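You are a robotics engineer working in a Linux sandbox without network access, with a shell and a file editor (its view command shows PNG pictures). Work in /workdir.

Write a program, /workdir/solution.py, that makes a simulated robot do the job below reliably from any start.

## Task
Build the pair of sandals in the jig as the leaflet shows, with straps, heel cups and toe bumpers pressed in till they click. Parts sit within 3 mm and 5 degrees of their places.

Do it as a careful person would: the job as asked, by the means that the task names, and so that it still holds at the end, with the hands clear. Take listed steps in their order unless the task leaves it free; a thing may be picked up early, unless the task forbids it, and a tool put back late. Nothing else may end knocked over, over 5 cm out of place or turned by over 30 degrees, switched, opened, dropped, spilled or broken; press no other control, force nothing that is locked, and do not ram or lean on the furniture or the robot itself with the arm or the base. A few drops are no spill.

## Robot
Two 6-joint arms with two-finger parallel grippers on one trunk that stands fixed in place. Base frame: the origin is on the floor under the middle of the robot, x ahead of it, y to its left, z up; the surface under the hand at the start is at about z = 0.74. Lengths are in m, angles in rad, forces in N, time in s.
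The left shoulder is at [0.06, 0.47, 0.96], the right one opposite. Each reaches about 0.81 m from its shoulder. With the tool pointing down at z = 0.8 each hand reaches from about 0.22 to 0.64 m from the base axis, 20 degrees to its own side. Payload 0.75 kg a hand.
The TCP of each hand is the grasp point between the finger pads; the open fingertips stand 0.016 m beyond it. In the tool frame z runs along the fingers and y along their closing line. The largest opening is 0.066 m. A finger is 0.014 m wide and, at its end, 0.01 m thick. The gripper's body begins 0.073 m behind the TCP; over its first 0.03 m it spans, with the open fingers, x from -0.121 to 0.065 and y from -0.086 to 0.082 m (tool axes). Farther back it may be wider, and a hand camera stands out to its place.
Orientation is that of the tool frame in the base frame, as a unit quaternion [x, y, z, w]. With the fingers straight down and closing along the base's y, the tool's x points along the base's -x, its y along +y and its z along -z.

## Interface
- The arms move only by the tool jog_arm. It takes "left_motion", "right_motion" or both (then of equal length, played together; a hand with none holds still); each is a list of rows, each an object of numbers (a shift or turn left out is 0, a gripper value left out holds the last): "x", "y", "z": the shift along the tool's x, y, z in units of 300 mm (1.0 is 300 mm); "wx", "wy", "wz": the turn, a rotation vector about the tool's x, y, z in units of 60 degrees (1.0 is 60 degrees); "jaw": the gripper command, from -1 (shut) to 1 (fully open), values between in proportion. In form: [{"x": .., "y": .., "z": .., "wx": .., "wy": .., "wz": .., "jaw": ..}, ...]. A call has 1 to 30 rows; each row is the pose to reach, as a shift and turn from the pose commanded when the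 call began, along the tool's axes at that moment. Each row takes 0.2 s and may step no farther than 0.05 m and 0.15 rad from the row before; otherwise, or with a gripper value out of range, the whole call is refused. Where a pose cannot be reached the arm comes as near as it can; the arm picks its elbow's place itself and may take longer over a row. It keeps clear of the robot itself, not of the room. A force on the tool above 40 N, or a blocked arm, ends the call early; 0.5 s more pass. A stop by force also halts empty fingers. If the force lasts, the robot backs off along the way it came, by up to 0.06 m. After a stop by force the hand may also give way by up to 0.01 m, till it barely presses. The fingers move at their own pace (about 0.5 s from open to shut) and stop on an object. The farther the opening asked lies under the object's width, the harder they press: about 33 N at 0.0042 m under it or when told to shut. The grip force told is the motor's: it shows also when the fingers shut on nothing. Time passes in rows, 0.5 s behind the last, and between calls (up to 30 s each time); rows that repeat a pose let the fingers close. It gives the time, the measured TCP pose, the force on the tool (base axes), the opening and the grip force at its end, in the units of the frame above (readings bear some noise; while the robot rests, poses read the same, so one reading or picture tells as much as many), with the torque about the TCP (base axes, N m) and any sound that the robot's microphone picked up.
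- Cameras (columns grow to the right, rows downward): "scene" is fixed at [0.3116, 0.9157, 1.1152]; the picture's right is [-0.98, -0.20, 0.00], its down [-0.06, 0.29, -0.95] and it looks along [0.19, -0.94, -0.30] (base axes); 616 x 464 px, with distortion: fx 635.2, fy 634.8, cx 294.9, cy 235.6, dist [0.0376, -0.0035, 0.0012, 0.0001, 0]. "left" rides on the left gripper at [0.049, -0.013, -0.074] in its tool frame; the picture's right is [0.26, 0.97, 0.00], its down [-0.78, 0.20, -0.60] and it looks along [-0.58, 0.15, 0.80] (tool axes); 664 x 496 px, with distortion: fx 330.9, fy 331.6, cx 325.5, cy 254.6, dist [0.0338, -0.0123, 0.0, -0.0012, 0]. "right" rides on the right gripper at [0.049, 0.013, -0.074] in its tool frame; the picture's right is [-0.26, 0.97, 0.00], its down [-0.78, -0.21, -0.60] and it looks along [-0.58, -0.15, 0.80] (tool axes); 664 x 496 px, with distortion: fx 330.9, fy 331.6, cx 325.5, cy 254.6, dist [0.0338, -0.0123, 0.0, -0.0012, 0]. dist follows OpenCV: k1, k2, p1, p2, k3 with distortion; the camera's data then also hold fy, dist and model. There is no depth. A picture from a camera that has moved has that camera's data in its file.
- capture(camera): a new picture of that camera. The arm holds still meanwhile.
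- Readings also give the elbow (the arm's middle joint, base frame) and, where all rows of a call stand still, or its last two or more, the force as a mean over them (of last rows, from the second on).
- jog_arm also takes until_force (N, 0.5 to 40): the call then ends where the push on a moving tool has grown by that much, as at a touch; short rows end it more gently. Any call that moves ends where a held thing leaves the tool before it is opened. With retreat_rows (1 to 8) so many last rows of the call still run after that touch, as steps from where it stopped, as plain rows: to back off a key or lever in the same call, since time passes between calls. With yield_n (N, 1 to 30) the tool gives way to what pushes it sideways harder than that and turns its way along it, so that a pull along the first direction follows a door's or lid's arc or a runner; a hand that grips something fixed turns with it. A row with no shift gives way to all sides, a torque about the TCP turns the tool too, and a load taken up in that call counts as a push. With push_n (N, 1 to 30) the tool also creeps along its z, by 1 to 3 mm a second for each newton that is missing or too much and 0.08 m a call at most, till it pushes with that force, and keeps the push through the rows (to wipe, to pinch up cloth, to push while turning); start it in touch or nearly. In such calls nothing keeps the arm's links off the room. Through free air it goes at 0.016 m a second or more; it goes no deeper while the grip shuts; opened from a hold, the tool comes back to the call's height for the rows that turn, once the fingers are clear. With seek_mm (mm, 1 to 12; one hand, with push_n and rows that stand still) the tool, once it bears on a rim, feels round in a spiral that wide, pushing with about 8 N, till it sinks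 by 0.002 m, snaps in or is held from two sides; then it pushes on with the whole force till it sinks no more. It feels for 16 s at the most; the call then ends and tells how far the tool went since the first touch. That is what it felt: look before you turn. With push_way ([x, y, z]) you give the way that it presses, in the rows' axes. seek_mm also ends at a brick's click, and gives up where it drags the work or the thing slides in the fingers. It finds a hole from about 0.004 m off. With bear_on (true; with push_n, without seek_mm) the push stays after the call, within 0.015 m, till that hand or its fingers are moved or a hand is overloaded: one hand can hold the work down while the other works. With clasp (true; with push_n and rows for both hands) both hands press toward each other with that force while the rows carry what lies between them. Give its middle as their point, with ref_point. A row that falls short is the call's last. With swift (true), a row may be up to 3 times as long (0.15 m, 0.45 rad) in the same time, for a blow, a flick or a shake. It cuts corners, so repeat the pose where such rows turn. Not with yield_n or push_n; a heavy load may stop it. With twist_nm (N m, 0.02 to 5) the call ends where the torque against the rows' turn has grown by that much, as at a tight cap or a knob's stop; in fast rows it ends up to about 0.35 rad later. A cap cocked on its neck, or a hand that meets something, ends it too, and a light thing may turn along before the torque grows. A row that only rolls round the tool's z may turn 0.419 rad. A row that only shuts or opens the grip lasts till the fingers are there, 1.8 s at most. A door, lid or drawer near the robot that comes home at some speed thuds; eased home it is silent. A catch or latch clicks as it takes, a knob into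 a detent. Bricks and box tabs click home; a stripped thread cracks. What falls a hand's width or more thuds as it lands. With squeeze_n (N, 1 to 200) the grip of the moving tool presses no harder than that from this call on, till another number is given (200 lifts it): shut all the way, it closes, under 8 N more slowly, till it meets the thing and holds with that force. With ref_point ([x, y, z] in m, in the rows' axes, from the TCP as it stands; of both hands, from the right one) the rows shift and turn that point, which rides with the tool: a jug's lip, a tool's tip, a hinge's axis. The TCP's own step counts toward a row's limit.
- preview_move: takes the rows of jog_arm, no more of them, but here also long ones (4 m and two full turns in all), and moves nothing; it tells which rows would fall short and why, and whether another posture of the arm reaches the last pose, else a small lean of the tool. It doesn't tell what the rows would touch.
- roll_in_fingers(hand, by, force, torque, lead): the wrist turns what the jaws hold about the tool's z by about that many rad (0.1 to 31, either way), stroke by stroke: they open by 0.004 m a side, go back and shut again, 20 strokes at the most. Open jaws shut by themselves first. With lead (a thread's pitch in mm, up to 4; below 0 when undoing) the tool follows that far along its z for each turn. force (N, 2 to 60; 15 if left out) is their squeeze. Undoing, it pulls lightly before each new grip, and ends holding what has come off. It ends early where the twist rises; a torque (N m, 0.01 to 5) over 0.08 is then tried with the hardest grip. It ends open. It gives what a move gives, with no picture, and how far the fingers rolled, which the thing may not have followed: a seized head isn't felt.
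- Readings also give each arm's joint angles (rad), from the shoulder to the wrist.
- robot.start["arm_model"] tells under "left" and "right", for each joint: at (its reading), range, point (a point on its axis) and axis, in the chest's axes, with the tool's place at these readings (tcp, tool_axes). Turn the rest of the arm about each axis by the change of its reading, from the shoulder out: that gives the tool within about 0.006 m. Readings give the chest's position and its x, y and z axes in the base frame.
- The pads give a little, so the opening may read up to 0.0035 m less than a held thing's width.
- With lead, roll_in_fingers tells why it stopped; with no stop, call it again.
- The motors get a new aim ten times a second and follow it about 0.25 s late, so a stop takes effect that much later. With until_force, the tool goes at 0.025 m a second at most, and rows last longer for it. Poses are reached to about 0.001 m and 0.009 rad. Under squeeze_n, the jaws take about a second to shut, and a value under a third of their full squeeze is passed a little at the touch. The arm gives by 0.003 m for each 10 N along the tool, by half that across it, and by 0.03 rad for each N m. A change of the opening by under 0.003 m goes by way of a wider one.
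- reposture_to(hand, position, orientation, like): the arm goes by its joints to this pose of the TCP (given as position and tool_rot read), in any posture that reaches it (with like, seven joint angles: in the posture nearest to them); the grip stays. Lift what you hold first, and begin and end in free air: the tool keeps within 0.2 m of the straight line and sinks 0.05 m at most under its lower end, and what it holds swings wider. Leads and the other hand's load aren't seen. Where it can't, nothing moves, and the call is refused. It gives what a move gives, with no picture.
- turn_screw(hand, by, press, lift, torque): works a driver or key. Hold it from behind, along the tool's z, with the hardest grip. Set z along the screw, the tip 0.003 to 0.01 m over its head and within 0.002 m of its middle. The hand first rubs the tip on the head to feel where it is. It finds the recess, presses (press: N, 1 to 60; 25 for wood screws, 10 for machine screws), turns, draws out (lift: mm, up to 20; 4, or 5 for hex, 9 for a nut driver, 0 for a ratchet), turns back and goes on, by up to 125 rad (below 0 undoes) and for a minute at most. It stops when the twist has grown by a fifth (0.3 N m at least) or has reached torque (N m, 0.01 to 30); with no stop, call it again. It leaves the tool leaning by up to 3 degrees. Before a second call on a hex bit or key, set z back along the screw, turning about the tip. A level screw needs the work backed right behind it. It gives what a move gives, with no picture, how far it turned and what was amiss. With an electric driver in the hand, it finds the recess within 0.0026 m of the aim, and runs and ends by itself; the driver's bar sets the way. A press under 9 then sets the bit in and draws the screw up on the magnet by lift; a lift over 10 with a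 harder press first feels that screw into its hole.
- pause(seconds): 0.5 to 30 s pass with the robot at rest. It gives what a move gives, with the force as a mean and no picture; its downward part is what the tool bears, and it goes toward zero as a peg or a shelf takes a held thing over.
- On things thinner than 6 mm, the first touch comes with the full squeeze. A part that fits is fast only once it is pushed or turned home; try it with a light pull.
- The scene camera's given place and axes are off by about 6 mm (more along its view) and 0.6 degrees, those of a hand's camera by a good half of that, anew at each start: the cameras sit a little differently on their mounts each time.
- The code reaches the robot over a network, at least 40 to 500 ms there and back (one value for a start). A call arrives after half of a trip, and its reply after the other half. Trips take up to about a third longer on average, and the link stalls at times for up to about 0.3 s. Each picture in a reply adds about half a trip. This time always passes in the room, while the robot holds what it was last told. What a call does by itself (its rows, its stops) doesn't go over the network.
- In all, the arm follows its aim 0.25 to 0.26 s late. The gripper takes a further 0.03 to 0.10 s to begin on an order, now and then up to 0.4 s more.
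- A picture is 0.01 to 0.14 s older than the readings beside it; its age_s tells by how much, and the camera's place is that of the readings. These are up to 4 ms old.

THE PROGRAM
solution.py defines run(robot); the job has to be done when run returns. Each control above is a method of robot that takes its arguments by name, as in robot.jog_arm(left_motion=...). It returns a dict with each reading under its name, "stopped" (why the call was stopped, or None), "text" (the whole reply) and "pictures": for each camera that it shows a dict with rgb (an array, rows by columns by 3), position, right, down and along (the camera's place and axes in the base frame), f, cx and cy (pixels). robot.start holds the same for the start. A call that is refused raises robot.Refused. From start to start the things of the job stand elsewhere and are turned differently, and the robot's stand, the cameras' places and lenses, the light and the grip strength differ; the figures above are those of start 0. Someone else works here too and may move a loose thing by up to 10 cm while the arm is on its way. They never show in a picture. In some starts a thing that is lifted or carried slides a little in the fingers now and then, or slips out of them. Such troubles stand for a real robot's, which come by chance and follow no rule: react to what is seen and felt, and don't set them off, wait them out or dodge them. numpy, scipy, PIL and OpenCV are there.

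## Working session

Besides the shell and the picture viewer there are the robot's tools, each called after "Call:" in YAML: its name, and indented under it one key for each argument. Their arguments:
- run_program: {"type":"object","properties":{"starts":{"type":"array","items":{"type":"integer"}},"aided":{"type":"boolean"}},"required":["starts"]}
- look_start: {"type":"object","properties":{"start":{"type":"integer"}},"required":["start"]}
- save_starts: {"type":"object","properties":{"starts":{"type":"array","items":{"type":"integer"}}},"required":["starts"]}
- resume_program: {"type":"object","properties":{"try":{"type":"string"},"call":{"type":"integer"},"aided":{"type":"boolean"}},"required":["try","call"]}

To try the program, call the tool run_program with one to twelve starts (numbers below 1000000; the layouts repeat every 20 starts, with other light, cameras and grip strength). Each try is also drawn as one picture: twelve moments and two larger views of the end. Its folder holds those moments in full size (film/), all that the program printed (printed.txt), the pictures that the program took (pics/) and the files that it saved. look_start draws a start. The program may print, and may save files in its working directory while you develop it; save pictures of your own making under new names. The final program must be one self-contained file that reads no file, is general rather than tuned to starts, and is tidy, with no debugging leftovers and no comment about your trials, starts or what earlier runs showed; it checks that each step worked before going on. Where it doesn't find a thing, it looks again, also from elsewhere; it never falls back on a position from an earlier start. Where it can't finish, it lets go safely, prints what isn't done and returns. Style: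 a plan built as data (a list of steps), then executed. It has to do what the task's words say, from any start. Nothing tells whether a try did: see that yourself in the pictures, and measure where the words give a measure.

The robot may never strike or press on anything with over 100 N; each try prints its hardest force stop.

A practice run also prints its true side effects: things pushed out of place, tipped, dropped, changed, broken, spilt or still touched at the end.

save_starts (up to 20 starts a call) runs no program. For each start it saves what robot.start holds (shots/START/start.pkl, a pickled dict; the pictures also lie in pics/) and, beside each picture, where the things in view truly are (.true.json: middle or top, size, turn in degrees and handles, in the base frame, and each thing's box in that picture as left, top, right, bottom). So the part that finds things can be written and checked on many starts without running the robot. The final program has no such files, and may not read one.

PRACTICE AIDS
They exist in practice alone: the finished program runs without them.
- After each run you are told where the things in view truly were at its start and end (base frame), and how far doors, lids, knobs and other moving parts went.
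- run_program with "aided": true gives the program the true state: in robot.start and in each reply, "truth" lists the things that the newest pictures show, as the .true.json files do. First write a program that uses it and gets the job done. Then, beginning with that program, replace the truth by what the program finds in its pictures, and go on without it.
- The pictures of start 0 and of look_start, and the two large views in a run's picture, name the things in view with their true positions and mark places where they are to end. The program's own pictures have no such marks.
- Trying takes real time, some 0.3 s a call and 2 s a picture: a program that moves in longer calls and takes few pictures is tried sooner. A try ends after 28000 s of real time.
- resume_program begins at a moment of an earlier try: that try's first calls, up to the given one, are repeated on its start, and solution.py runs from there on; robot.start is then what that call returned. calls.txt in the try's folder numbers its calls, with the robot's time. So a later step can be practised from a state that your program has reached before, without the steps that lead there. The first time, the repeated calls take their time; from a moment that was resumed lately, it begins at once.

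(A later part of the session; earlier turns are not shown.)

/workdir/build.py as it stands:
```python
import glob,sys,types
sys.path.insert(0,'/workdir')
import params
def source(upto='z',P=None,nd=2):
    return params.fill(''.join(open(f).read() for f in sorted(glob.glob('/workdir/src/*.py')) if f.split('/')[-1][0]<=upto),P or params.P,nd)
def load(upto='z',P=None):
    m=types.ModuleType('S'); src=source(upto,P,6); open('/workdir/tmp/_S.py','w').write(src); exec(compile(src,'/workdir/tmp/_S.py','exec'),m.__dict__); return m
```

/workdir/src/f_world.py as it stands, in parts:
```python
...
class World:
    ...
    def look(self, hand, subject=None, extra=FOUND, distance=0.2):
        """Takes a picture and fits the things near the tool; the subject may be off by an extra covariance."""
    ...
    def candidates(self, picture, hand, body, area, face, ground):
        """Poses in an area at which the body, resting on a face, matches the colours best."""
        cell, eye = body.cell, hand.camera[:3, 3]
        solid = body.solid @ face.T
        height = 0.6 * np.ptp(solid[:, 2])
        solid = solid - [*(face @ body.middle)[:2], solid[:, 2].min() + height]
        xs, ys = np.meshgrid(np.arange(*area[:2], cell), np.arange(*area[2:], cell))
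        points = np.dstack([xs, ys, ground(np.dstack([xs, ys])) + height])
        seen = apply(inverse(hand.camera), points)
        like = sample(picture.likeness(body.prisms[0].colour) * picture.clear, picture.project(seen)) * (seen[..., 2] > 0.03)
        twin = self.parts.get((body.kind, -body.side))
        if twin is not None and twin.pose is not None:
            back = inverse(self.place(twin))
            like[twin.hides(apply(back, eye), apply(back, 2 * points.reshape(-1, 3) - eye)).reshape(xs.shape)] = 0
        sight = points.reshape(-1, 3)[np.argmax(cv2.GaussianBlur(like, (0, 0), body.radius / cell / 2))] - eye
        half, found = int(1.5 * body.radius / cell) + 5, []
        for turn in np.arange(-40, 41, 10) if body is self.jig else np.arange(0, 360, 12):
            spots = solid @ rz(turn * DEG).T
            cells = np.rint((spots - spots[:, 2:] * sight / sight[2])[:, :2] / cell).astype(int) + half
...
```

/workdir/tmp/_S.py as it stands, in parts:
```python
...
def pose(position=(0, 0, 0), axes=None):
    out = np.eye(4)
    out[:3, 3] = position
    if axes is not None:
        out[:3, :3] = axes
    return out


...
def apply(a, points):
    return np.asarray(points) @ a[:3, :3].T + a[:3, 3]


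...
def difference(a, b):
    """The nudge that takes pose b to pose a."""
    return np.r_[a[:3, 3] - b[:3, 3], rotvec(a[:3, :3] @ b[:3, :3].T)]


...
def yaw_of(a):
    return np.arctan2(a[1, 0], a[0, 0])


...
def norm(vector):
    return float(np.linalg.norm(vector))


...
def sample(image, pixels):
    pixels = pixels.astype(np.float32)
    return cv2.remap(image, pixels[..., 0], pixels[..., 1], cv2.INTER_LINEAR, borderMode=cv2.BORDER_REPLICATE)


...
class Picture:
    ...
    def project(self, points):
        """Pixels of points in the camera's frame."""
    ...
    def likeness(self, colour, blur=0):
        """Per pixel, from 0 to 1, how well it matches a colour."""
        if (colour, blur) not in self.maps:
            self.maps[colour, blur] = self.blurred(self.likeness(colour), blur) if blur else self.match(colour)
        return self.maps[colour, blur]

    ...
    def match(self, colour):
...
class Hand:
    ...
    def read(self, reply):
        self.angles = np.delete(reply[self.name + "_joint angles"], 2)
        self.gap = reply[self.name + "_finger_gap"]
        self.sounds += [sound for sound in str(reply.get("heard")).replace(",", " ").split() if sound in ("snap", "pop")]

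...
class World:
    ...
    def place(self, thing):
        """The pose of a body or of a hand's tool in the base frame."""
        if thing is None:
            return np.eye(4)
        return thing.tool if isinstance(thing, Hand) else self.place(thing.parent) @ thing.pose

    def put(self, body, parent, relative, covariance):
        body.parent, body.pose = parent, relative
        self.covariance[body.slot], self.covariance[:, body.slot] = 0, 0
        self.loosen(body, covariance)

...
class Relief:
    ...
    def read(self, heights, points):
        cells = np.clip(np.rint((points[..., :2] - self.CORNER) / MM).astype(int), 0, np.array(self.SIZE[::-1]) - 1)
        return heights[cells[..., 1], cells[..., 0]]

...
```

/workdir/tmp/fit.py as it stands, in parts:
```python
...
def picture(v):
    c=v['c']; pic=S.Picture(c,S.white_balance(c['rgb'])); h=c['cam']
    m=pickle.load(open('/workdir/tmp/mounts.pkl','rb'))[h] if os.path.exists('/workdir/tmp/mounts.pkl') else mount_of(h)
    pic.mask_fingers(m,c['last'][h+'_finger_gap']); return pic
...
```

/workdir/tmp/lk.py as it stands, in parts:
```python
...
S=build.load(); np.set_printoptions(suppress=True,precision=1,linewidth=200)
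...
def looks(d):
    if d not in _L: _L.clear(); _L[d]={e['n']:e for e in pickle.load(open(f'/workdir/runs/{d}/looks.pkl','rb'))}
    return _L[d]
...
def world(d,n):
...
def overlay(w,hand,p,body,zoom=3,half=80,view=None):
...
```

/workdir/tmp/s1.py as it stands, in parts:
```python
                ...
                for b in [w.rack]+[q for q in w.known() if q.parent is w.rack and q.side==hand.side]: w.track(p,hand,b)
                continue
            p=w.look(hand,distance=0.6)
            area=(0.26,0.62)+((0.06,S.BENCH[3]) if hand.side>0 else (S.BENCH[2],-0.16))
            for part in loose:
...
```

View /workdir/tmp/m1.png

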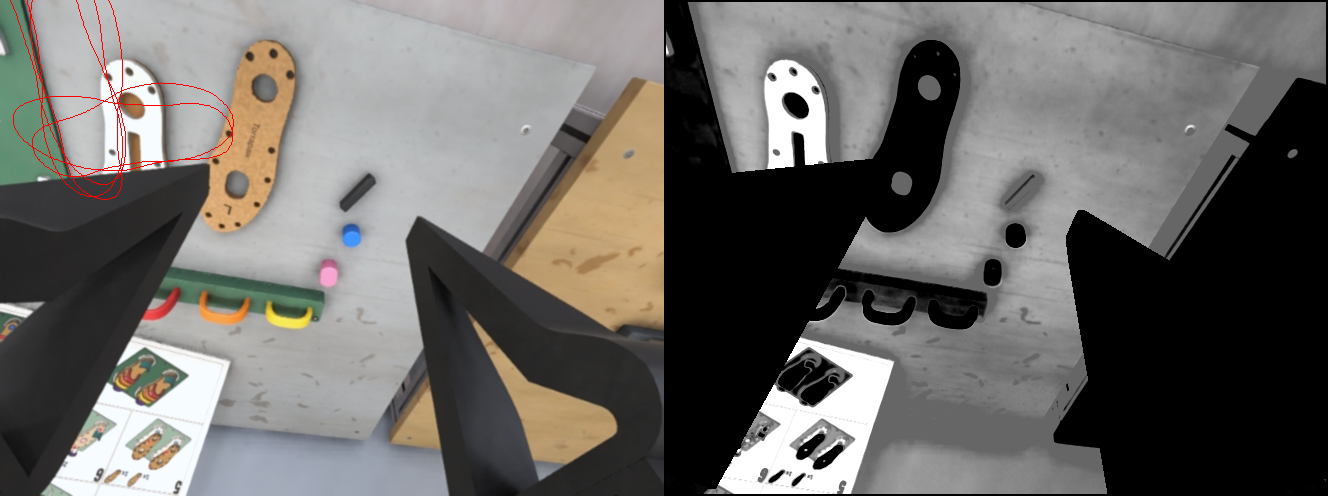

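```bash
cd /workdir; export OMP_NUM_THREADS=1 MALLOC_TRIM_THRESHOLD_=2000000000 MALLOC_MMAP_THRESHOLD_=2000000000; python - <<'EOF'
p='src/f_world.py'; s=open(p).read()
s=s.replace("""        like = sample(picture.likeness(body.prisms[0].colour) * picture.clear, picture.project(seen)) * (seen[..., 2] > 0.03)
""","""        pixels, like = picture.project(seen), picture.likeness(body.prisms[0].colour)
        usual = min(np.median(like[picture.clear > 0]), 0.7)
        like = sample((like - usual) / (1 - usual) * picture.clear, pixels) * (seen[..., 2] > 0.03)
""")
open(p,'w').write(s)
p='tmp/s1.py'; s=open(p).read()
s=s.replace("""                continue
            p=w.look(hand,distance=0.6)
""","""            else: p=w.look(hand,distance=0.6)
""")
open(p,'w').write(s)
EOF
cd tmp; (python s1.py 011_start{0..3} 018_start{4..7} > o1.txt 2>&1 &) ; python s1.py 018_start{8..15} > o2.txt 2>&1; sleep 5; cat o1.txt o2.txt
```

```text
011_start0 jig 0.98 outs:0.92 foot:0.94 shan:0.98 heel:0.93 ball:0.97 outs:0.86 foot:0.91 shan:0.90 heel:0.86 ball:0.89 16s
011_start1 jig 0.98 outs:0.95 foot:0.94 shan:0.96 heel:0.88 ball:0.91 outs:0.93 foot:0.94 shan:0.97 heel:0.79 ball:0.92 9s
011_start2 jig 0.88 outs:0.97 foot:0.94 shan:0.94 heel:0.82 ball:0.97 outs:0.97 foot:0.94 shan:0.94 heel:0.86 ball:0.95 9s
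011_start3 jig 0.98 outs:0.93 foot:0.93 shan:0.91 heel:0.81 ball:0.88 outs:0.96 foot:0.92 shan:0.97 heel:0.83 ball:0.92 8s
018_start4 jig 0.95 outs:0.96 foot:0.96 shan:0.96 heel:0.77 ball:0.96 outs:0.96 foot:0.96 shan:0.94 heel:0.81 ball:0.89 9s
018_start5 jig 0.89 outs:0.96 foot:0.94 shan:0.99 heel:0.92 ball:0.95 outs:0.94 foot:0.97 shan:0.96 heel:0.92 ball:0.94 9s
018_start6 jig 0.96 outs:0.97 foot:0.95 shan:0.93 heel:0.84 ball:0.87 outs:0.96 foot:0.93 shan:0.96 heel:0.89 ball:0.91 8s
018_start7 jig 0.94 outs:0.98 foot:0.93 shan:0.96 heel:0.85 ball:0.93 outs:0.96 foot:0.93 shan:0.87 heel:0.75 ball:0.93 8s
018_start8 jig 0.98 outs:0.94 foot:0.95 shan:0.95 heel:0.78 ball:0.92 outs:0.97 foot:0.94 shan:0.81 heel:0.80 ball:0.83 16s
018_start9 jig 0.94 outs:0.95 foot:0.96 shan:0.97 heel:0.93 ball:0.64 outs:0.96 foot:0.92 shan:0.97 heel:0.80 ball:0.94 10s
018_start10 jig 0.83 outs:0.93 foot:0.92 shan:0.93 heel:0.82 ball:0.97 outs:0.97 foot:0.95 shan:0.94 heel:0.81 ball:0.98 9s
018_start11 jig 0.86 outs:0.95 foot:0.91 shan:0.91 heel:0.92 ball:0.95 outs:0.97 foot:0.93 shan:0.93 heel:0.85 ball:0.96 8s
018_start12 jig 0.98 outs:0.96 foot:0.96 shan:0.89 heel:0.84 ball:0.95 outs:0.91 foot:0.92 shan:0.95 heel:0.80 ball:0.98 8s
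018_start13 jig 0.98 outs:0.94 foot:0.94 shan:0.95 heel:0.85 ball:0.96 outs:0.95 foot:0.93 shan:0.95 heel:0.76 ball:0.92 8s
018_start14 jig 0.91 outs:0.91 foot:0.95 shan:0.94 heel:0.86 ball:0.92 outs:0.95 foot:0.95 shan:0.98 heel:0.90 ball:MISSING 8s
018_start15 jig 0.97 outs:0.89 foot:0.94 shan:0.90 heel:0.73 ball:0.87 outs:0.92 foot:0.96 shan:0.94 heel:0.86 ball:0.90 8s
```

```bash
cd /workdir/tmp; export OMP_NUM_THREADS=1 MALLOC_TRIM_THRESHOLD_=2000000000 MALLOC_MMAP_THRESHOLD_=2000000000; cat > h2.py <<'EOF'
# carries the in-hand pose of the present code through the recorded looks of a hold
import sys,time; from lk import *
cv2.setNumThreads(1)
def truth(e,w,b):
    c=S.apply(w.place(b),b.middle); ts=[t for t in e['truth'] if t['name'].endswith(b.kind)]
    if not ts: return None
    t=min(ts,key=lambda t:np.linalg.norm(np.array(t['centre'])-c)); return (c-np.array(t['centre']))*1e3,(S.yaw_of(w.place(b))/S.DEG-t['yaw']+90)%180-90
for a in sys.argv[1:]:
    d,n0=a.split(':'); d='018_start'+d; L=looks(d); ns=[n for n in sorted(L) if n>=int(n0)]
    while not L[ns[0]]['load']: ns.pop(0)
    load=L[ns[0]]['load']; carried=None; print('--',a,load)
    for n in ns:
        if L[n]['load']!=load: break
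        w,hand,T,e=world(d,n); b=T[load]
        if carried: w.put(b,hand,*carried)
        before=b.pose.copy(); w.look(hand,T[e['subject']],e['extra'])
        carried=(b.pose.copy(),w.covariance[b.slot,b.slot].copy())
        base=w.jig if b.kind=='outsole' else w.parts['footbed' if b.kind in S.SOCKETS else 'outsole',b.side]
        x,y=truth(e,w,b),truth(e,w,base if base is not w.jig else b)
        print(n,e['caller'],'q %.2f'%(b.quality or 0),'moved',S.difference(b.pose,before)/np.repeat([S.MM,S.DEG],3),'err',x and y and x[0]-y[0],x and y and round(x[1]-y[1],1))
EOF
python h2.py 5:85 14:90 7:165 13:145 > o1.txt 2>&1 & python h2.py 11:25 11:230 11:350 12:385 12:410 6:460 > o2.txt 2>&1; wait; cat o1.txt o2.txt
```

```text
-- 5:85 left shank
85 fit_in q 0.71 moved [-2.8  0.4  4.  -0.7 -2.  -1.1] err [ 4.1  1.4 -3.4] -0.7
91 line_up q 0.71 moved [-0.5  0.1  0.8 -0.  -0.7  0. ] err [ 5.2  0.7 -4.9] -1.1
95 line_up q 0.71 moved [-0.1  0.1  0.3  0.  -0.2 -0. ] err [ 4.8  0.9 -4.8] -0.9
101 line_up q 0.75 moved [-0.1  0.   0.2  0.  -0.1 -0. ] err [ 5.1  1.  -5.3] -0.8
105 line_up q 0.75 moved [ 0.   0.   0.  -0.1  0.  -0. ] err [ 4.3  1.7 -5. ] -0.8
-- 14:90 left shank
91 fit_in q 0.49 moved [ 0.  0. -0.  0. -0.  0.] err [ 0.9 -0.   0.3] 0.0
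95 line_up q 0.57 moved [ 0.  -0.  -0.   0.   0.1 -0. ] err [ 1.1 -0.  -0.3] 0.3
99 line_up q 0.62 moved [ 0.  -0.  -0.   0.1  0.1 -0.1] err [0.9 0.3 0.1] -0.1
103 line_up q 0.56 moved [ 0. -0. -0.  0.  0. -0.] err [0.8 0.1 0. ] 0.3
-- 7:165 left ball cushion
165 fit_in q 0.94 moved [ 0.   0.  -0.  -0.   0.1  0. ] err [ 0.3 -0.6 -0.2] -0.3
169 line_up q 0.92 moved [ 0.1 -0.  -0.1  0.   0.  -0. ] err [ 0.2 -0.2  0.5] 0.1
171 fit_in q 0.84 moved [ 0.3 -0.1 -1.5  0.1 12.2  0.5] err [ 1.4 -1.2  5.5] -0.3
177 line_up q 0.92 moved [  0.1   0.1   0.8  -1.3 -11.3  -0.2] err [ 0.4 -1.2  0.6] -0.3
183 line_up q 0.93 moved [-0.  -0.1  0.1  0.4  0.1 -0.2] err [ 0.6 -0.8  0.5] -0.0
189 line_up q 0.93 moved [ 0.   0.   0.  -0.1  0.  -0. ] err [-0.1 -0.1  0.4] -0.0
193 line_up q 0.94 moved [ 0.  -0.  -0.   0.   0.1 -0. ] err [0.4 0.2 0.4] -0.1
195 fit_in q 0.94 moved [-0.   0.   0.   0.   0.1  0.1] err [ 0.3 -0.1  0.3] -0.2
200 line_up q 0.92 moved [-0.  -0.   0.   0.  -0.1 -0.1] err [ 0.4 -1.3  0.6] 0.1
202 fit_in q 0.93 moved [-0.   0.   0.   0.1  0.   0.1] err [-0.2 -1.   0.3] -0.3
206 line_up q 0.92 moved [ 0.  -0.  -0.   0.1 -0.  -0.1] err [ 0.3 -0.6  0.7] -0.1
208 fit_in q 0.93 moved [-0.   0.   0.   0.   0.1  0. ] err [ 0.  -1.1  1. ] -0.0
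213 line_up q 0.92 moved [ 0.   0.  -0.  -0.  -0.1  0. ] err [-0.4 -0.3  0.2] 0.0
216 line_up q 0.93 moved [-0.  0.  0.  0. -0.  0.] err [0.  0.5 0.3] -0.1
-- 13:145 left ball cushion
146 fit_in q 0.90 moved [ 0.   0.  -0.   0.   0.2  0. ] err [0.1 0.1 0.4] -0.1
148 line_up q 0.90 moved [ 0. -0. -0. -0. -0. -0.] err [0.7 0.4 0.7] 0.2
150 fit_in q 0.70 moved [-1.1  0.2 -0.   0.3 11.1  0.4] err [ 4.3 -1.6  5.4] -0.3
155 line_up q 0.93 moved [  1.1  -0.1  -0.1  -0.8 -11.6  -0.1] err [ 0.1 -0.1  0.2] -0.1
-- 11:25 left outsole
27 line_up q 0.84 moved [-1.5 -0.1  0.3  0.1  1.2  0.3] err [0. 0. 0.] 0.0
31 line_up q 0.89 moved [-0.7 -0.   0.4 -0.   0.2  0.1] err [0. 0. 0.] 0.0
34 line_up q 0.91 moved [-0.4 -0.   0.3 -0.   0.1  0. ] err [0. 0. 0.] 0.0
39 line_up q 0.92 moved [-0.2  0.   0.2 -0.   0.1  0. ] err [0. 0. 0.] 0.0
-- 11:230 left footbed
234 fit_in q 0.83 moved [-2.  -0.1  0.1  0.   0.4  0.7] err [-1.8 -0.5 -0.2] 0.3
238 line_up q 0.89 moved [-0.6 -0.   0.4 -0.   0.1  0.1] err [-0.9  0.2  0.3] -0.2
-- 11:350 left toe strap
353 fit_in q 0.75 moved [10.6 -0.   6.9  1.2  7.4 -0.2] err [ 0.7 -1.   0.9] -0.5
355 line_up q 0.76 moved [ 0.1  0.  -0.1  0.4  0.2  0.2] err [ 0.4 -1.8  1.2] -1.1
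360 line_up q 0.73 moved [-0.   0.   0.   0.1  0.1  0. ] err [ 0.5 -1.8  1. ] -1.8
362 fit_in q 0.69 moved [ 1.  -0.  -0.9 -0.6  3.7  0.1] err [ 0.1 -1.4  1.3] -0.3
366 line_up q 0.65 moved [ 0.1 -0.  -0.1 -0.1  0.3 -0. ] err [ 0.7 -1.9  1.3] -0.8
-- 12:385 left instep strap
388 fit_in q 0.80 moved [ 4.8  0.2  8.5 -0.2  4.2  0. ] err [ 1.3 -0.6  0.6] -0.2
390 line_up q 0.77 moved [ 0. -0. -0.  0. -0.  0.] err [ 0.1 -0.5  1.3] -1.0
-- 12:410 right toe strap
412 fit_in q 0.75 moved [ 1.5  0.   2.9 -0.9  1.6 -0.2] err [   0.2 -117.8   56.1] 0.7
415 line_up q 0.77 moved [ 0.   0.  -0.1  0.1  0.   0.1] err [   0.2 -117.9   21.2] -0.1
-- 6:460 right middle strap
465 fit_in q 0.71 moved [ 0.7 -0.3  3.1 -0.5  1.3 -0.1] err [   1.6 -123.1   69.5] 0.3
468 line_up q 0.76 moved [ 0.1  0.  -0.1  0.1  0.1  0.1] err [   0.2 -122.5   21. ] -0.2
```

```bash
cd /workdir/tmp; export OMP_NUM_THREADS=1; python - <<'EOF'
from lk import *
ims=[]
for d,n,name in (('5',85,'left shank'),('7',171,'left ball cushion'),('13',150,'left ball cushion')):
    w,hand,T,e=world('018_start'+d,n); b=T[name]; old=b.pose.copy()
    p=w.look(hand,T[e['subject']],e['extra'])
    a=overlay(w,hand,p,b,2,90)[:360]; new=b.pose; b.pose=old; c=overlay(w,hand,p,b,2,90)[:360]; b.pose=old
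    ims.append(np.vstack([c,a]))
cv2.imwrite('m1.png',np.hstack(ims))
EOF
```

```text
(no output)
```

View /workdir/tmp/m1.png

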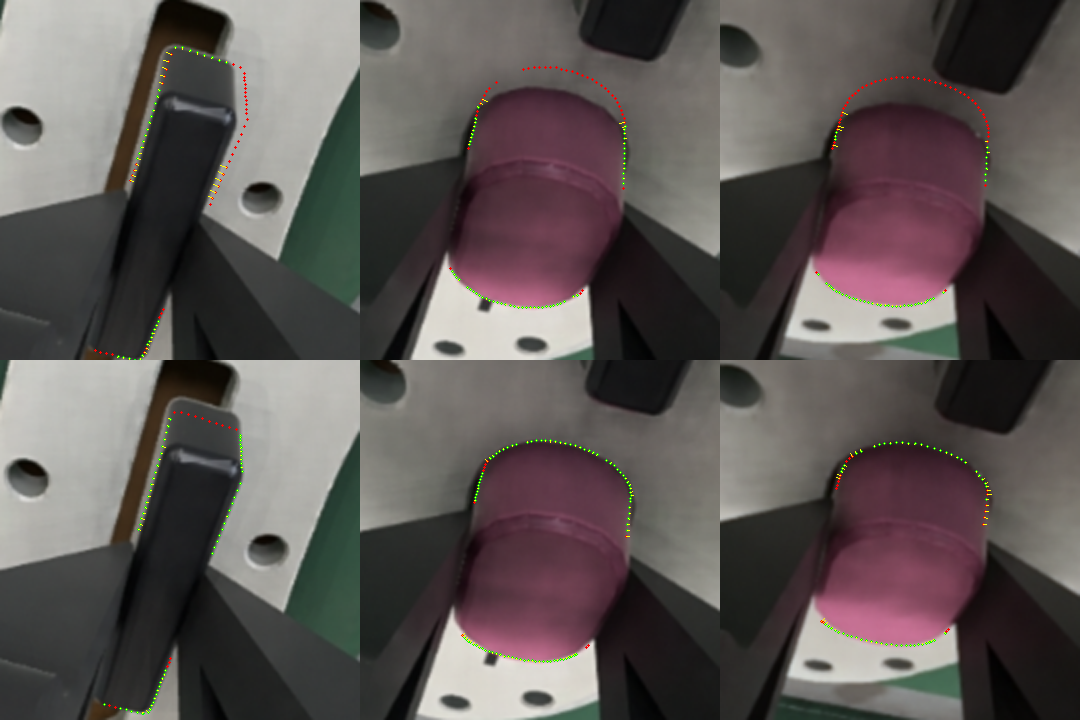

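```bash
cd /workdir/tmp; export OMP_NUM_THREADS=1; python - <<'EOF'
from lk import *
for s in range(4,16):
    d=f'018_start{s}'; L=looks(d); last=None
    for n,e in sorted(L.items()):
        if e['load'] and 'shank' in e['load'] and e['load']!=last:
            P=e['before']['bodies'][e['load']][1]; 
            ns=[m for m in sorted(L) if L[m]['load']==e['load'] and m>=n and m<n+25]
            Q=L[ns[-1]]['before']['bodies'][e['load']][1]
            f=lambda P:f"y {S.apply(P,[0,0,.012])[1]*1e3:5.1f} axis {P[1,:3]/S.DEG*np.sign(P[1,np.argmax(abs(P[1,:3]))])}"
            print(s,n,e['load'],e['hand'],f(P),'->',f(Q),[round(L[m]['quality'][e['load']] or 0,2) for m in ns[:3]])
        last=e['load']
EOF
```

```text
5 59 right shank right y  -0.5 axis [ 2.8 57.2 -0.1] -> y  -0.8 axis [ 2.  57.3  0.8] [0.58, 0.65]
5 85 left shank left y   0.5 axis [-2.4 57.2  0.2] -> y   1.1 axis [-1.1 57.3 -0.2] [0.7, 0.72, 0.71]
6 67 right shank right y   0.1 axis [ 0.3 57.3  0.1] -> y   0.0 axis [ 0.1 57.3  0. ] [0.58, 0.59]
6 92 left shank left y  -0.1 axis [-0.  57.3  0.3] -> y  -0.1 axis [ 0.2 57.3  1.1] [0.69, 0.82, 0.52]
7 72 right shank right y   0.4 axis [-0.2 57.3 -0.2] -> y   0.3 axis [-0.7 57.3 -0.5] [0.86, 0.65]
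7 91 left shank left y   0.1 axis [-0.  57.3  0.3] -> y   0.1 axis [-0.  57.3  0.4] [0.65, 0.89]
8 52 right shank right y   0.1 axis [-0.  57.3 -0.1] -> y   0.0 axis [-0.3 57.3 -0.2] [0.63, 0.59]
8 70 left shank left y  -0.2 axis [-0.2 57.3  0. ] -> y  -0.1 axis [-0.1 57.3  0.2] [0.71, 0.54]
9 59 right shank right y   0.1 axis [ 0.8 57.3  0.1] -> y   0.0 axis [ 0.5 57.3 -0. ] [0.56, 0.56]
9 75 left shank left y   0.1 axis [ 0.7 57.3 -0.1] -> y   0.4 axis [-1.  57.3 -1.8] [0.78, 0.71, 0.77]
10 53 right shank right y   0.2 axis [ 0.  57.3 -0. ] -> y   0.2 axis [-0.2 57.3 -0.1] [0.65, 0.68]
10 71 left shank left y   0.1 axis [-0.3 57.3  0.1] -> y   0.1 axis [-0.2 57.3  0.2] [0.61, 0.58]
11 75 right shank right y   0.0 axis [ 0.3 57.3  0.4] -> y  -0.0 axis [ 0.3 57.3  0.5] [0.55, 0.62]
11 95 left shank left y  -0.0 axis [ 1.  57.3  0.3] -> y   0.1 axis [ 0.7 57.3  0.8] [0.57, 0.57, 0.75]
12 53 right shank right y   0.1 axis [ 0.4 57.3 -0. ] -> y   0.0 axis [ 0.2 57.3 -0.1] [0.59, 0.62]
12 68 left shank left y  -0.2 axis [-0.  57.3  0.1] -> y  -0.1 axis [ 0.1 57.3  0.2] [0.59, 0.58, 0.58]
13 64 right shank right y   0.0 axis [-0.1 57.3  0. ] -> y  -0.0 axis [-0.1 57.3 -0.1] [0.6, 0.6]
13 96 left shank left y  -0.1 axis [ 0.5 57.3  0.3] -> y  -0.0 axis [ 0.4 57.3  0.4] [0.64, 0.65]
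14 87 left shank left y  -0.2 axis [-0.1 57.3 -0.1] -> y   1.0 axis [-1.  57.3 -1. ] [0.63, 0.6, 0.51]
15 63 right shank right y  -0.1 axis [-0.7 57.3 -0.2] -> y  -0.4 axis [ 0.9 57.3  1.5] [0.74, 0.75, 0.82]
15 85 left shank left y   0.1 axis [-0.1 57.3 -0. ] -> y   0.2 axis [-0.6 57.3 -1.3] [0.78, 0.7, 0.73]
```

```bash
cd /workdir; grep -h '!!' runs/018_*/log.txt | sed 's/\[[0-9]*\]//; s/\[.*//' | sort | uniq -c | sort -rn | head -12; ls runs/018_start8 runs/018_start8/film | head -60 | tr '\n' ' '; python - <<'EOF'
import sys; sys.path[:0]=['tmp']; import rec
R=rec.load('018_start8')
print(R[189][2]['text'][:900]); print([k for k in R[189][2]]); 
c=[r for n,k,r in R if n=='capture'][0]; print([k for k in c], c['text'][:300])
EOF
```

```text
    148    !!  None snap  
     50    !!  None pop  
     28    !!  None None REACH 
      3    !!  stopped in row 5 (right hand): the force on the tool passed its limit at 41 N (the readings are from after the stop); the commanded pose is now the measured one None  
      3    !!  stopped in row 3 (right hand): the held thing left the tool; the commanded pose is now the measured one None  
      1    !!  stopped in row 9 (right hand): the force on the tool passed its limit at 43 N (the readings are from after the stop); the commanded pose is now the measured one None  
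      1    !!  stopped in row 9 (left hand): the held thing left the tool; the commanded pose is now the measured one None  
      1    !!  stopped in row 9 (left hand): the force on the tool passed its limit at 40 N (the readings are from after the stop); the commanded pose is now the measured one None  
      1    !!  stopped in row 8 (right hand): the held thing left the tool; the commanded pose is now the measured one None  
      1    !!  stopped in row 7 (right hand): the force on the tool passed its limit at 46 N (the readings are from after the stop); the commanded pose is now the measured one None  
      1    !!  stopped in row 7 (left hand): the force on the tool passed its limit at 45 N (the readings are from after the stop); the commanded pose is now the measured one None  
      1    !!  stopped in row 6 (right hand): the force on the tool passed its limit at 49 N (the readings are from after the stop); the commanded pose is now the measured one None  
runs/018_start8: calls.txt film film.png lag.pkl log.txt looks.pkl pics printed.txt rec.pkl solution.py state_110.pkl state_132.pkl state_158.pkl state_180.pkl state_216.pkl state_238.pkl state_25.pkl state_263.pkl state_283.pkl state_314.pkl state_341.pkl state_367.pkl state_385.pkl state_405.pkl state_42.pkl state_428.pkl state_452.pkl state_61.pkl state_76.pkl state_8.pkl state_92.pkl  runs/018_start8/film: 00_0s.png 01_42s.png 02_71s.png 03_111s.png 04_166s.png 05_234s.png 06_296s.png 07_415s.png 08_578s.png 09_754s.png 10_838s.png 11_977s.png time: 387.8
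left_position: [0.4235, 0.2623, 0.8028]
left_tool_rot: [0.092, 0.991, -0.015, 0.093]
left_contact_force: [-0.3, -0.3, -0.8]
left_torque: [-0.01, -0.03, -0.01]
left_finger_gap: 0.0
left_finger_force: 23.5
left_joint angles: [0.543, 0.401, 0.0, 1.962, -0.096, 0.599, 0.431]
left_elbow: [0.2068, 0.3843, 1.2131]
right_position: [0.3869, -0.3477, 0.9219]
right_tool_rot: [0.064, 0.994, 0.034, 0.087]
right_contact_force: [0.7, 0.7, -0.3]
right_torque: [0.0, 0.04, -0.01]
right_finger_gap: 0.0659
right_finger_force: 0.1
right_joint angles: [0.367, -0.038, 0.0, 2.107, -0.016, 0.888, 0.503]
right_elbow: [0.1074, -0.4502, 1.2619]
left joints allow a turn about the tool's z of: [3.491, -2.618]
chest position: [-0.0013, -0.0009, 0.96]
chest axes: [[1.0, 0.0, 0.0], [0.0, 1.0, 0.0], [0.0, 0.0, 1.0]]
stopped in row 2 (left hand): the held thing left the tool; the commanded pose is now the meas
['stopped', 'text', 'time', 'left_position', 'left_tool_rot', 'left_contact_force', 'left_torque', 'left_finger_gap', 'left_finger_force', 'left_joint angles', 'left_elbow', 'right_position', 'right_tool_rot', 'right_contact_force', 'right_torque', 'right_finger_gap', 'right_finger_force', 'right_joint angles', 'right_elbow', "left joints allow a turn about the tool's z of", 'chest position', 'chest axes', 'stopped in row 2 (left hand)', 'truth', 'pictures']
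['stopped', 'text', 'taken', 'truth', 'pictures'] taken
```

View /workdir/start0/pics/000_scene.png

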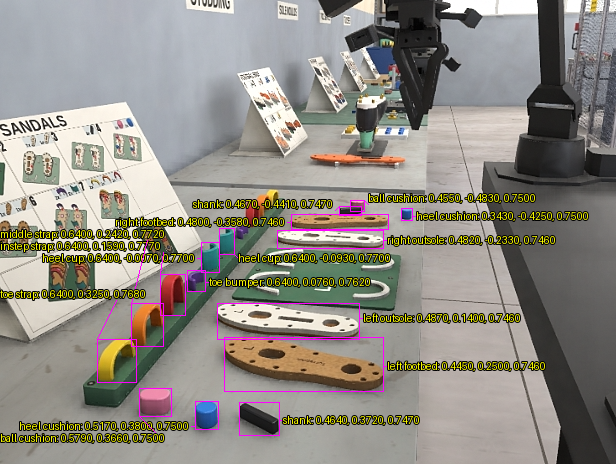

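```bash
cd /workdir; export OMP_NUM_THREADS=1; python - <<'EOF'
import sys,re,glob,numpy as np; sys.path[:0]=['tmp']; import rec
np.set_printoptions(suppress=True,precision=1,linewidth=200)
for s,n in ((6,162),(8,189),(10,420),(11,465),(10,477)):
    R=rec.load(f'018_start{s}'); h=[k for k in R[n][1] if 'motion' in k][0][:-7]
    print(s,n,[(R[i][2].get(h+'_finger_gap'),R[i][2].get(h+'_position',[0,0,0])[2]) for i in range(n-1,n+3) if R[i][0]=='jog_arm'],R[n][2].get('heard'))
from collections import defaultdict
G=defaultdict(list)
for f in sorted(glob.glob('runs/018_*/log.txt')):
    for l in open(f):
        m=re.match(r'\[(\d+)\] placed (\w+) (.*?) \[(.*?)\] (\S+)',l)
        if m: G[m[3]].append((f[14:16].strip('/')+':'+m[1],np.array(m[4].split(),float),0 if m[5]=='None' else float(m[5])))
for k,v in G.items():
    a=np.array([x[1] for x in v]); med=np.median(a,0); mad=np.median(abs(a-med),0)*1.5
    print(k,len(v),med,mad,'q%.2f'%np.median([x[2] for x in v]),'min%.2f'%min(x[2] for x in v),[(x[0],x[1]) for x in v if abs(x[1][2])>1.6 or np.hypot(*x[1][:2])>2 or np.hypot(*x[1][3:5])>(1 if k in('outsole','footbed') else 4)][:5])
EOF
```

```text
6 162 [(0.0219, 0.8036), (0.0002, 0.802), (0.0658, 0.8025), (0.0658, 0.8564)] None
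8 189 [(0.0539, 0.8023), (0.0, 0.8028), (0.0656, 0.8033), (0.0656, 0.8587)] None
10 420 [(0.0425, 0.8065), (0.0, 0.8532), (0.0, 0.8489)] None
11 465 [(0.0223, 0.815), (0.0003, 0.8187), (0.0003, 0.8702)] None
10 477 [(0.0444, 0.8594), (0.0086, 0.8592), (0.0657, 0.8588), (0.0657, 0.9094)] pop
outsole 24 [-0.1 -0.1 -0.5  0.  -0.1 -0.1] [0.5 0.4 0.1 0.2 0.2 0.2] q0.90 min0.87 [('12:43', array([ 0.7,  0. ,  2.4,  0.4, -1.9,  0. ])), ('7:45', array([ 1.5,  0.3,  2.9,  0.5, -2.1, -0.1]))]
shank 21 [ 0.7 -0.4 -0.2 -0.9  0.1  0. ] [1.2 0.8 1.2 2.2 0.9 0.4] q0.87 min0.66 [('10:61', array([-1.5,  0.6,  2.1,  3.6,  0.3,  0. ])), ('10:79', array([ 0.8,  0. , -0.4, -4.2,  1.2,  0.3])), ('12:59', array([-0.9, -0.4, -2.8, -0.2,  0. ,  0.2])), ('14:108', array([-1.8,  0. , -1.9, -2.4,  0.5, -1.2])), ('15:74', array([ 0.8,  0.8, -0.7,  4.5,  1.1,  0. ]))]
heel cushion 23 [ 0.6  0.  -1.   0.   0.1  0. ] [0.3 0.6 0.5 0.3 0.2 0.3] q0.79 min0.66 [('12:180', array([ 0.1,  0.7, -1.7, -0.5,  0.1,  0.1])), ('7:241', array([ 0.5, -0.4, -2.2, -0.2,  0.3,  0. ]))]
ball cushion 23 [ 0.5  0.  -0.3  0.1  0.  -0.2] [0.6 0.6 0.4 0.8 0.3 0.2] q0.94 min0.73 [('12:196', array([-1.9, -0.5, -4. , -0.4,  1. , -0.4])), ('14:231', array([ 4.6, -0.2,  2.5,  1.4, -1.2, -0.5])), ('4:221', array([-12. , 159.1,  -9. ,  -1.8,   2.2, -12.5])), ('7:257', array([-0.9, -1.1, -4.8, -0.8,  0.9, -0.1]))]
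footbed 23 [-0.3 -0.1 -0.3  0.  -0.1 -0.1] [0.4 0.8 0.2 0.2 0.  0.2] q0.86 min0.82 [('12:216', array([-0.6,  0.2, -3. , -0.5,  1.7, -0.2])), ('5:276', array([ 1.9, -8.1, 11.8, 19. ,  1.8,  1.2])), ('7:276', array([-1.7, -0.3, -3.9, -0.6,  1.9,  0.1]))]
heel cup 19 [-0.4  0.4  1.3  0.1  0.2  0. ] [0.3 0.5 0.1 0.2 0.1 0.3] q0.93 min0.92 []
toe bumper 21 [-0.5  0.2  1.2  0.   0.1 -0.1] [0.3 0.6 0.3 0.3 0.3 0.3] q0.91 min0.02 [('10:322', array([-1.5,  0.9,  2.3,  0.2,  0.5, -0.3])), ('11:315', array([-0.6, -0.3,  2.4,  0.4,  0. , -0.7])), ('12:322', array([-0.5,  0.4,  2.4, -0.2,  0.3, -0.6])), ('15:337', array([-1.3,  2.3,  2.2, -0.2,  0.5,  0. ])), ('5:344', array([-1.1, -0.5,  2.4,  0.1, -0.1, -0.1]))]
toe strap 21 [ 0.   0.1  1.  -0.2  1.1  0.1] [0.3 0.5 0.3 1.3 0.9 0.5] q0.80 min0.01 [('11:451', array([ 0.4, -0.1,  2. ,  0.3,  1.6,  0.9])), ('12:349', array([ 0.1,  0.4,  2.2, -0.5,  0.8, -0.8])), ('15:452', array([-0.2,  0.2,  2.3,  0.8,  0.7,  1.3])), ('5:566', array([-3.1, -5.2, 19. , -2.9,  1.4,  0.1])), ('6:376', array([ 0.4, -0.6,  2.1, -0.5,  1.8, -0.7]))]
middle strap 21 [ 0.3  0.   1.1  0.1 -0.1  0. ] [0.3 0.3 0.5 0.8 0.2 0.2] q0.79 min0.01 [('10:376', array([-0.9,  0.9,  2.4, -0.4,  0.1,  0. ])), ('11:404', array([ 0.3, -0. ,  2.3, -0.6,  0.2,  0.1])), ('12:372', array([ 0. ,  0.2,  2.6, -0.7,  0.1,  0. ])), ('12:447', array([ 0.4, -0.2,  2. ,  0.5, -0.1, -0.1])), ('5:631', array([ 1.8, -2.4, 15. , -1.6, -0.1, -0.1]))]
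instep strap 21 [ 0.3 -0.1  1.3  0.  -0.1  0. ] [0.3 0.2 0.3 0.2 0.2 0.4] q0.77 min0.00 [('6:498', array([-0.3, -0.1,  1.8,  0.2, -0.2, -0. ])), ('7:473', array([ 0.3, -0.2,  2.2, -0.1, -0. ,  0.4]))]
```

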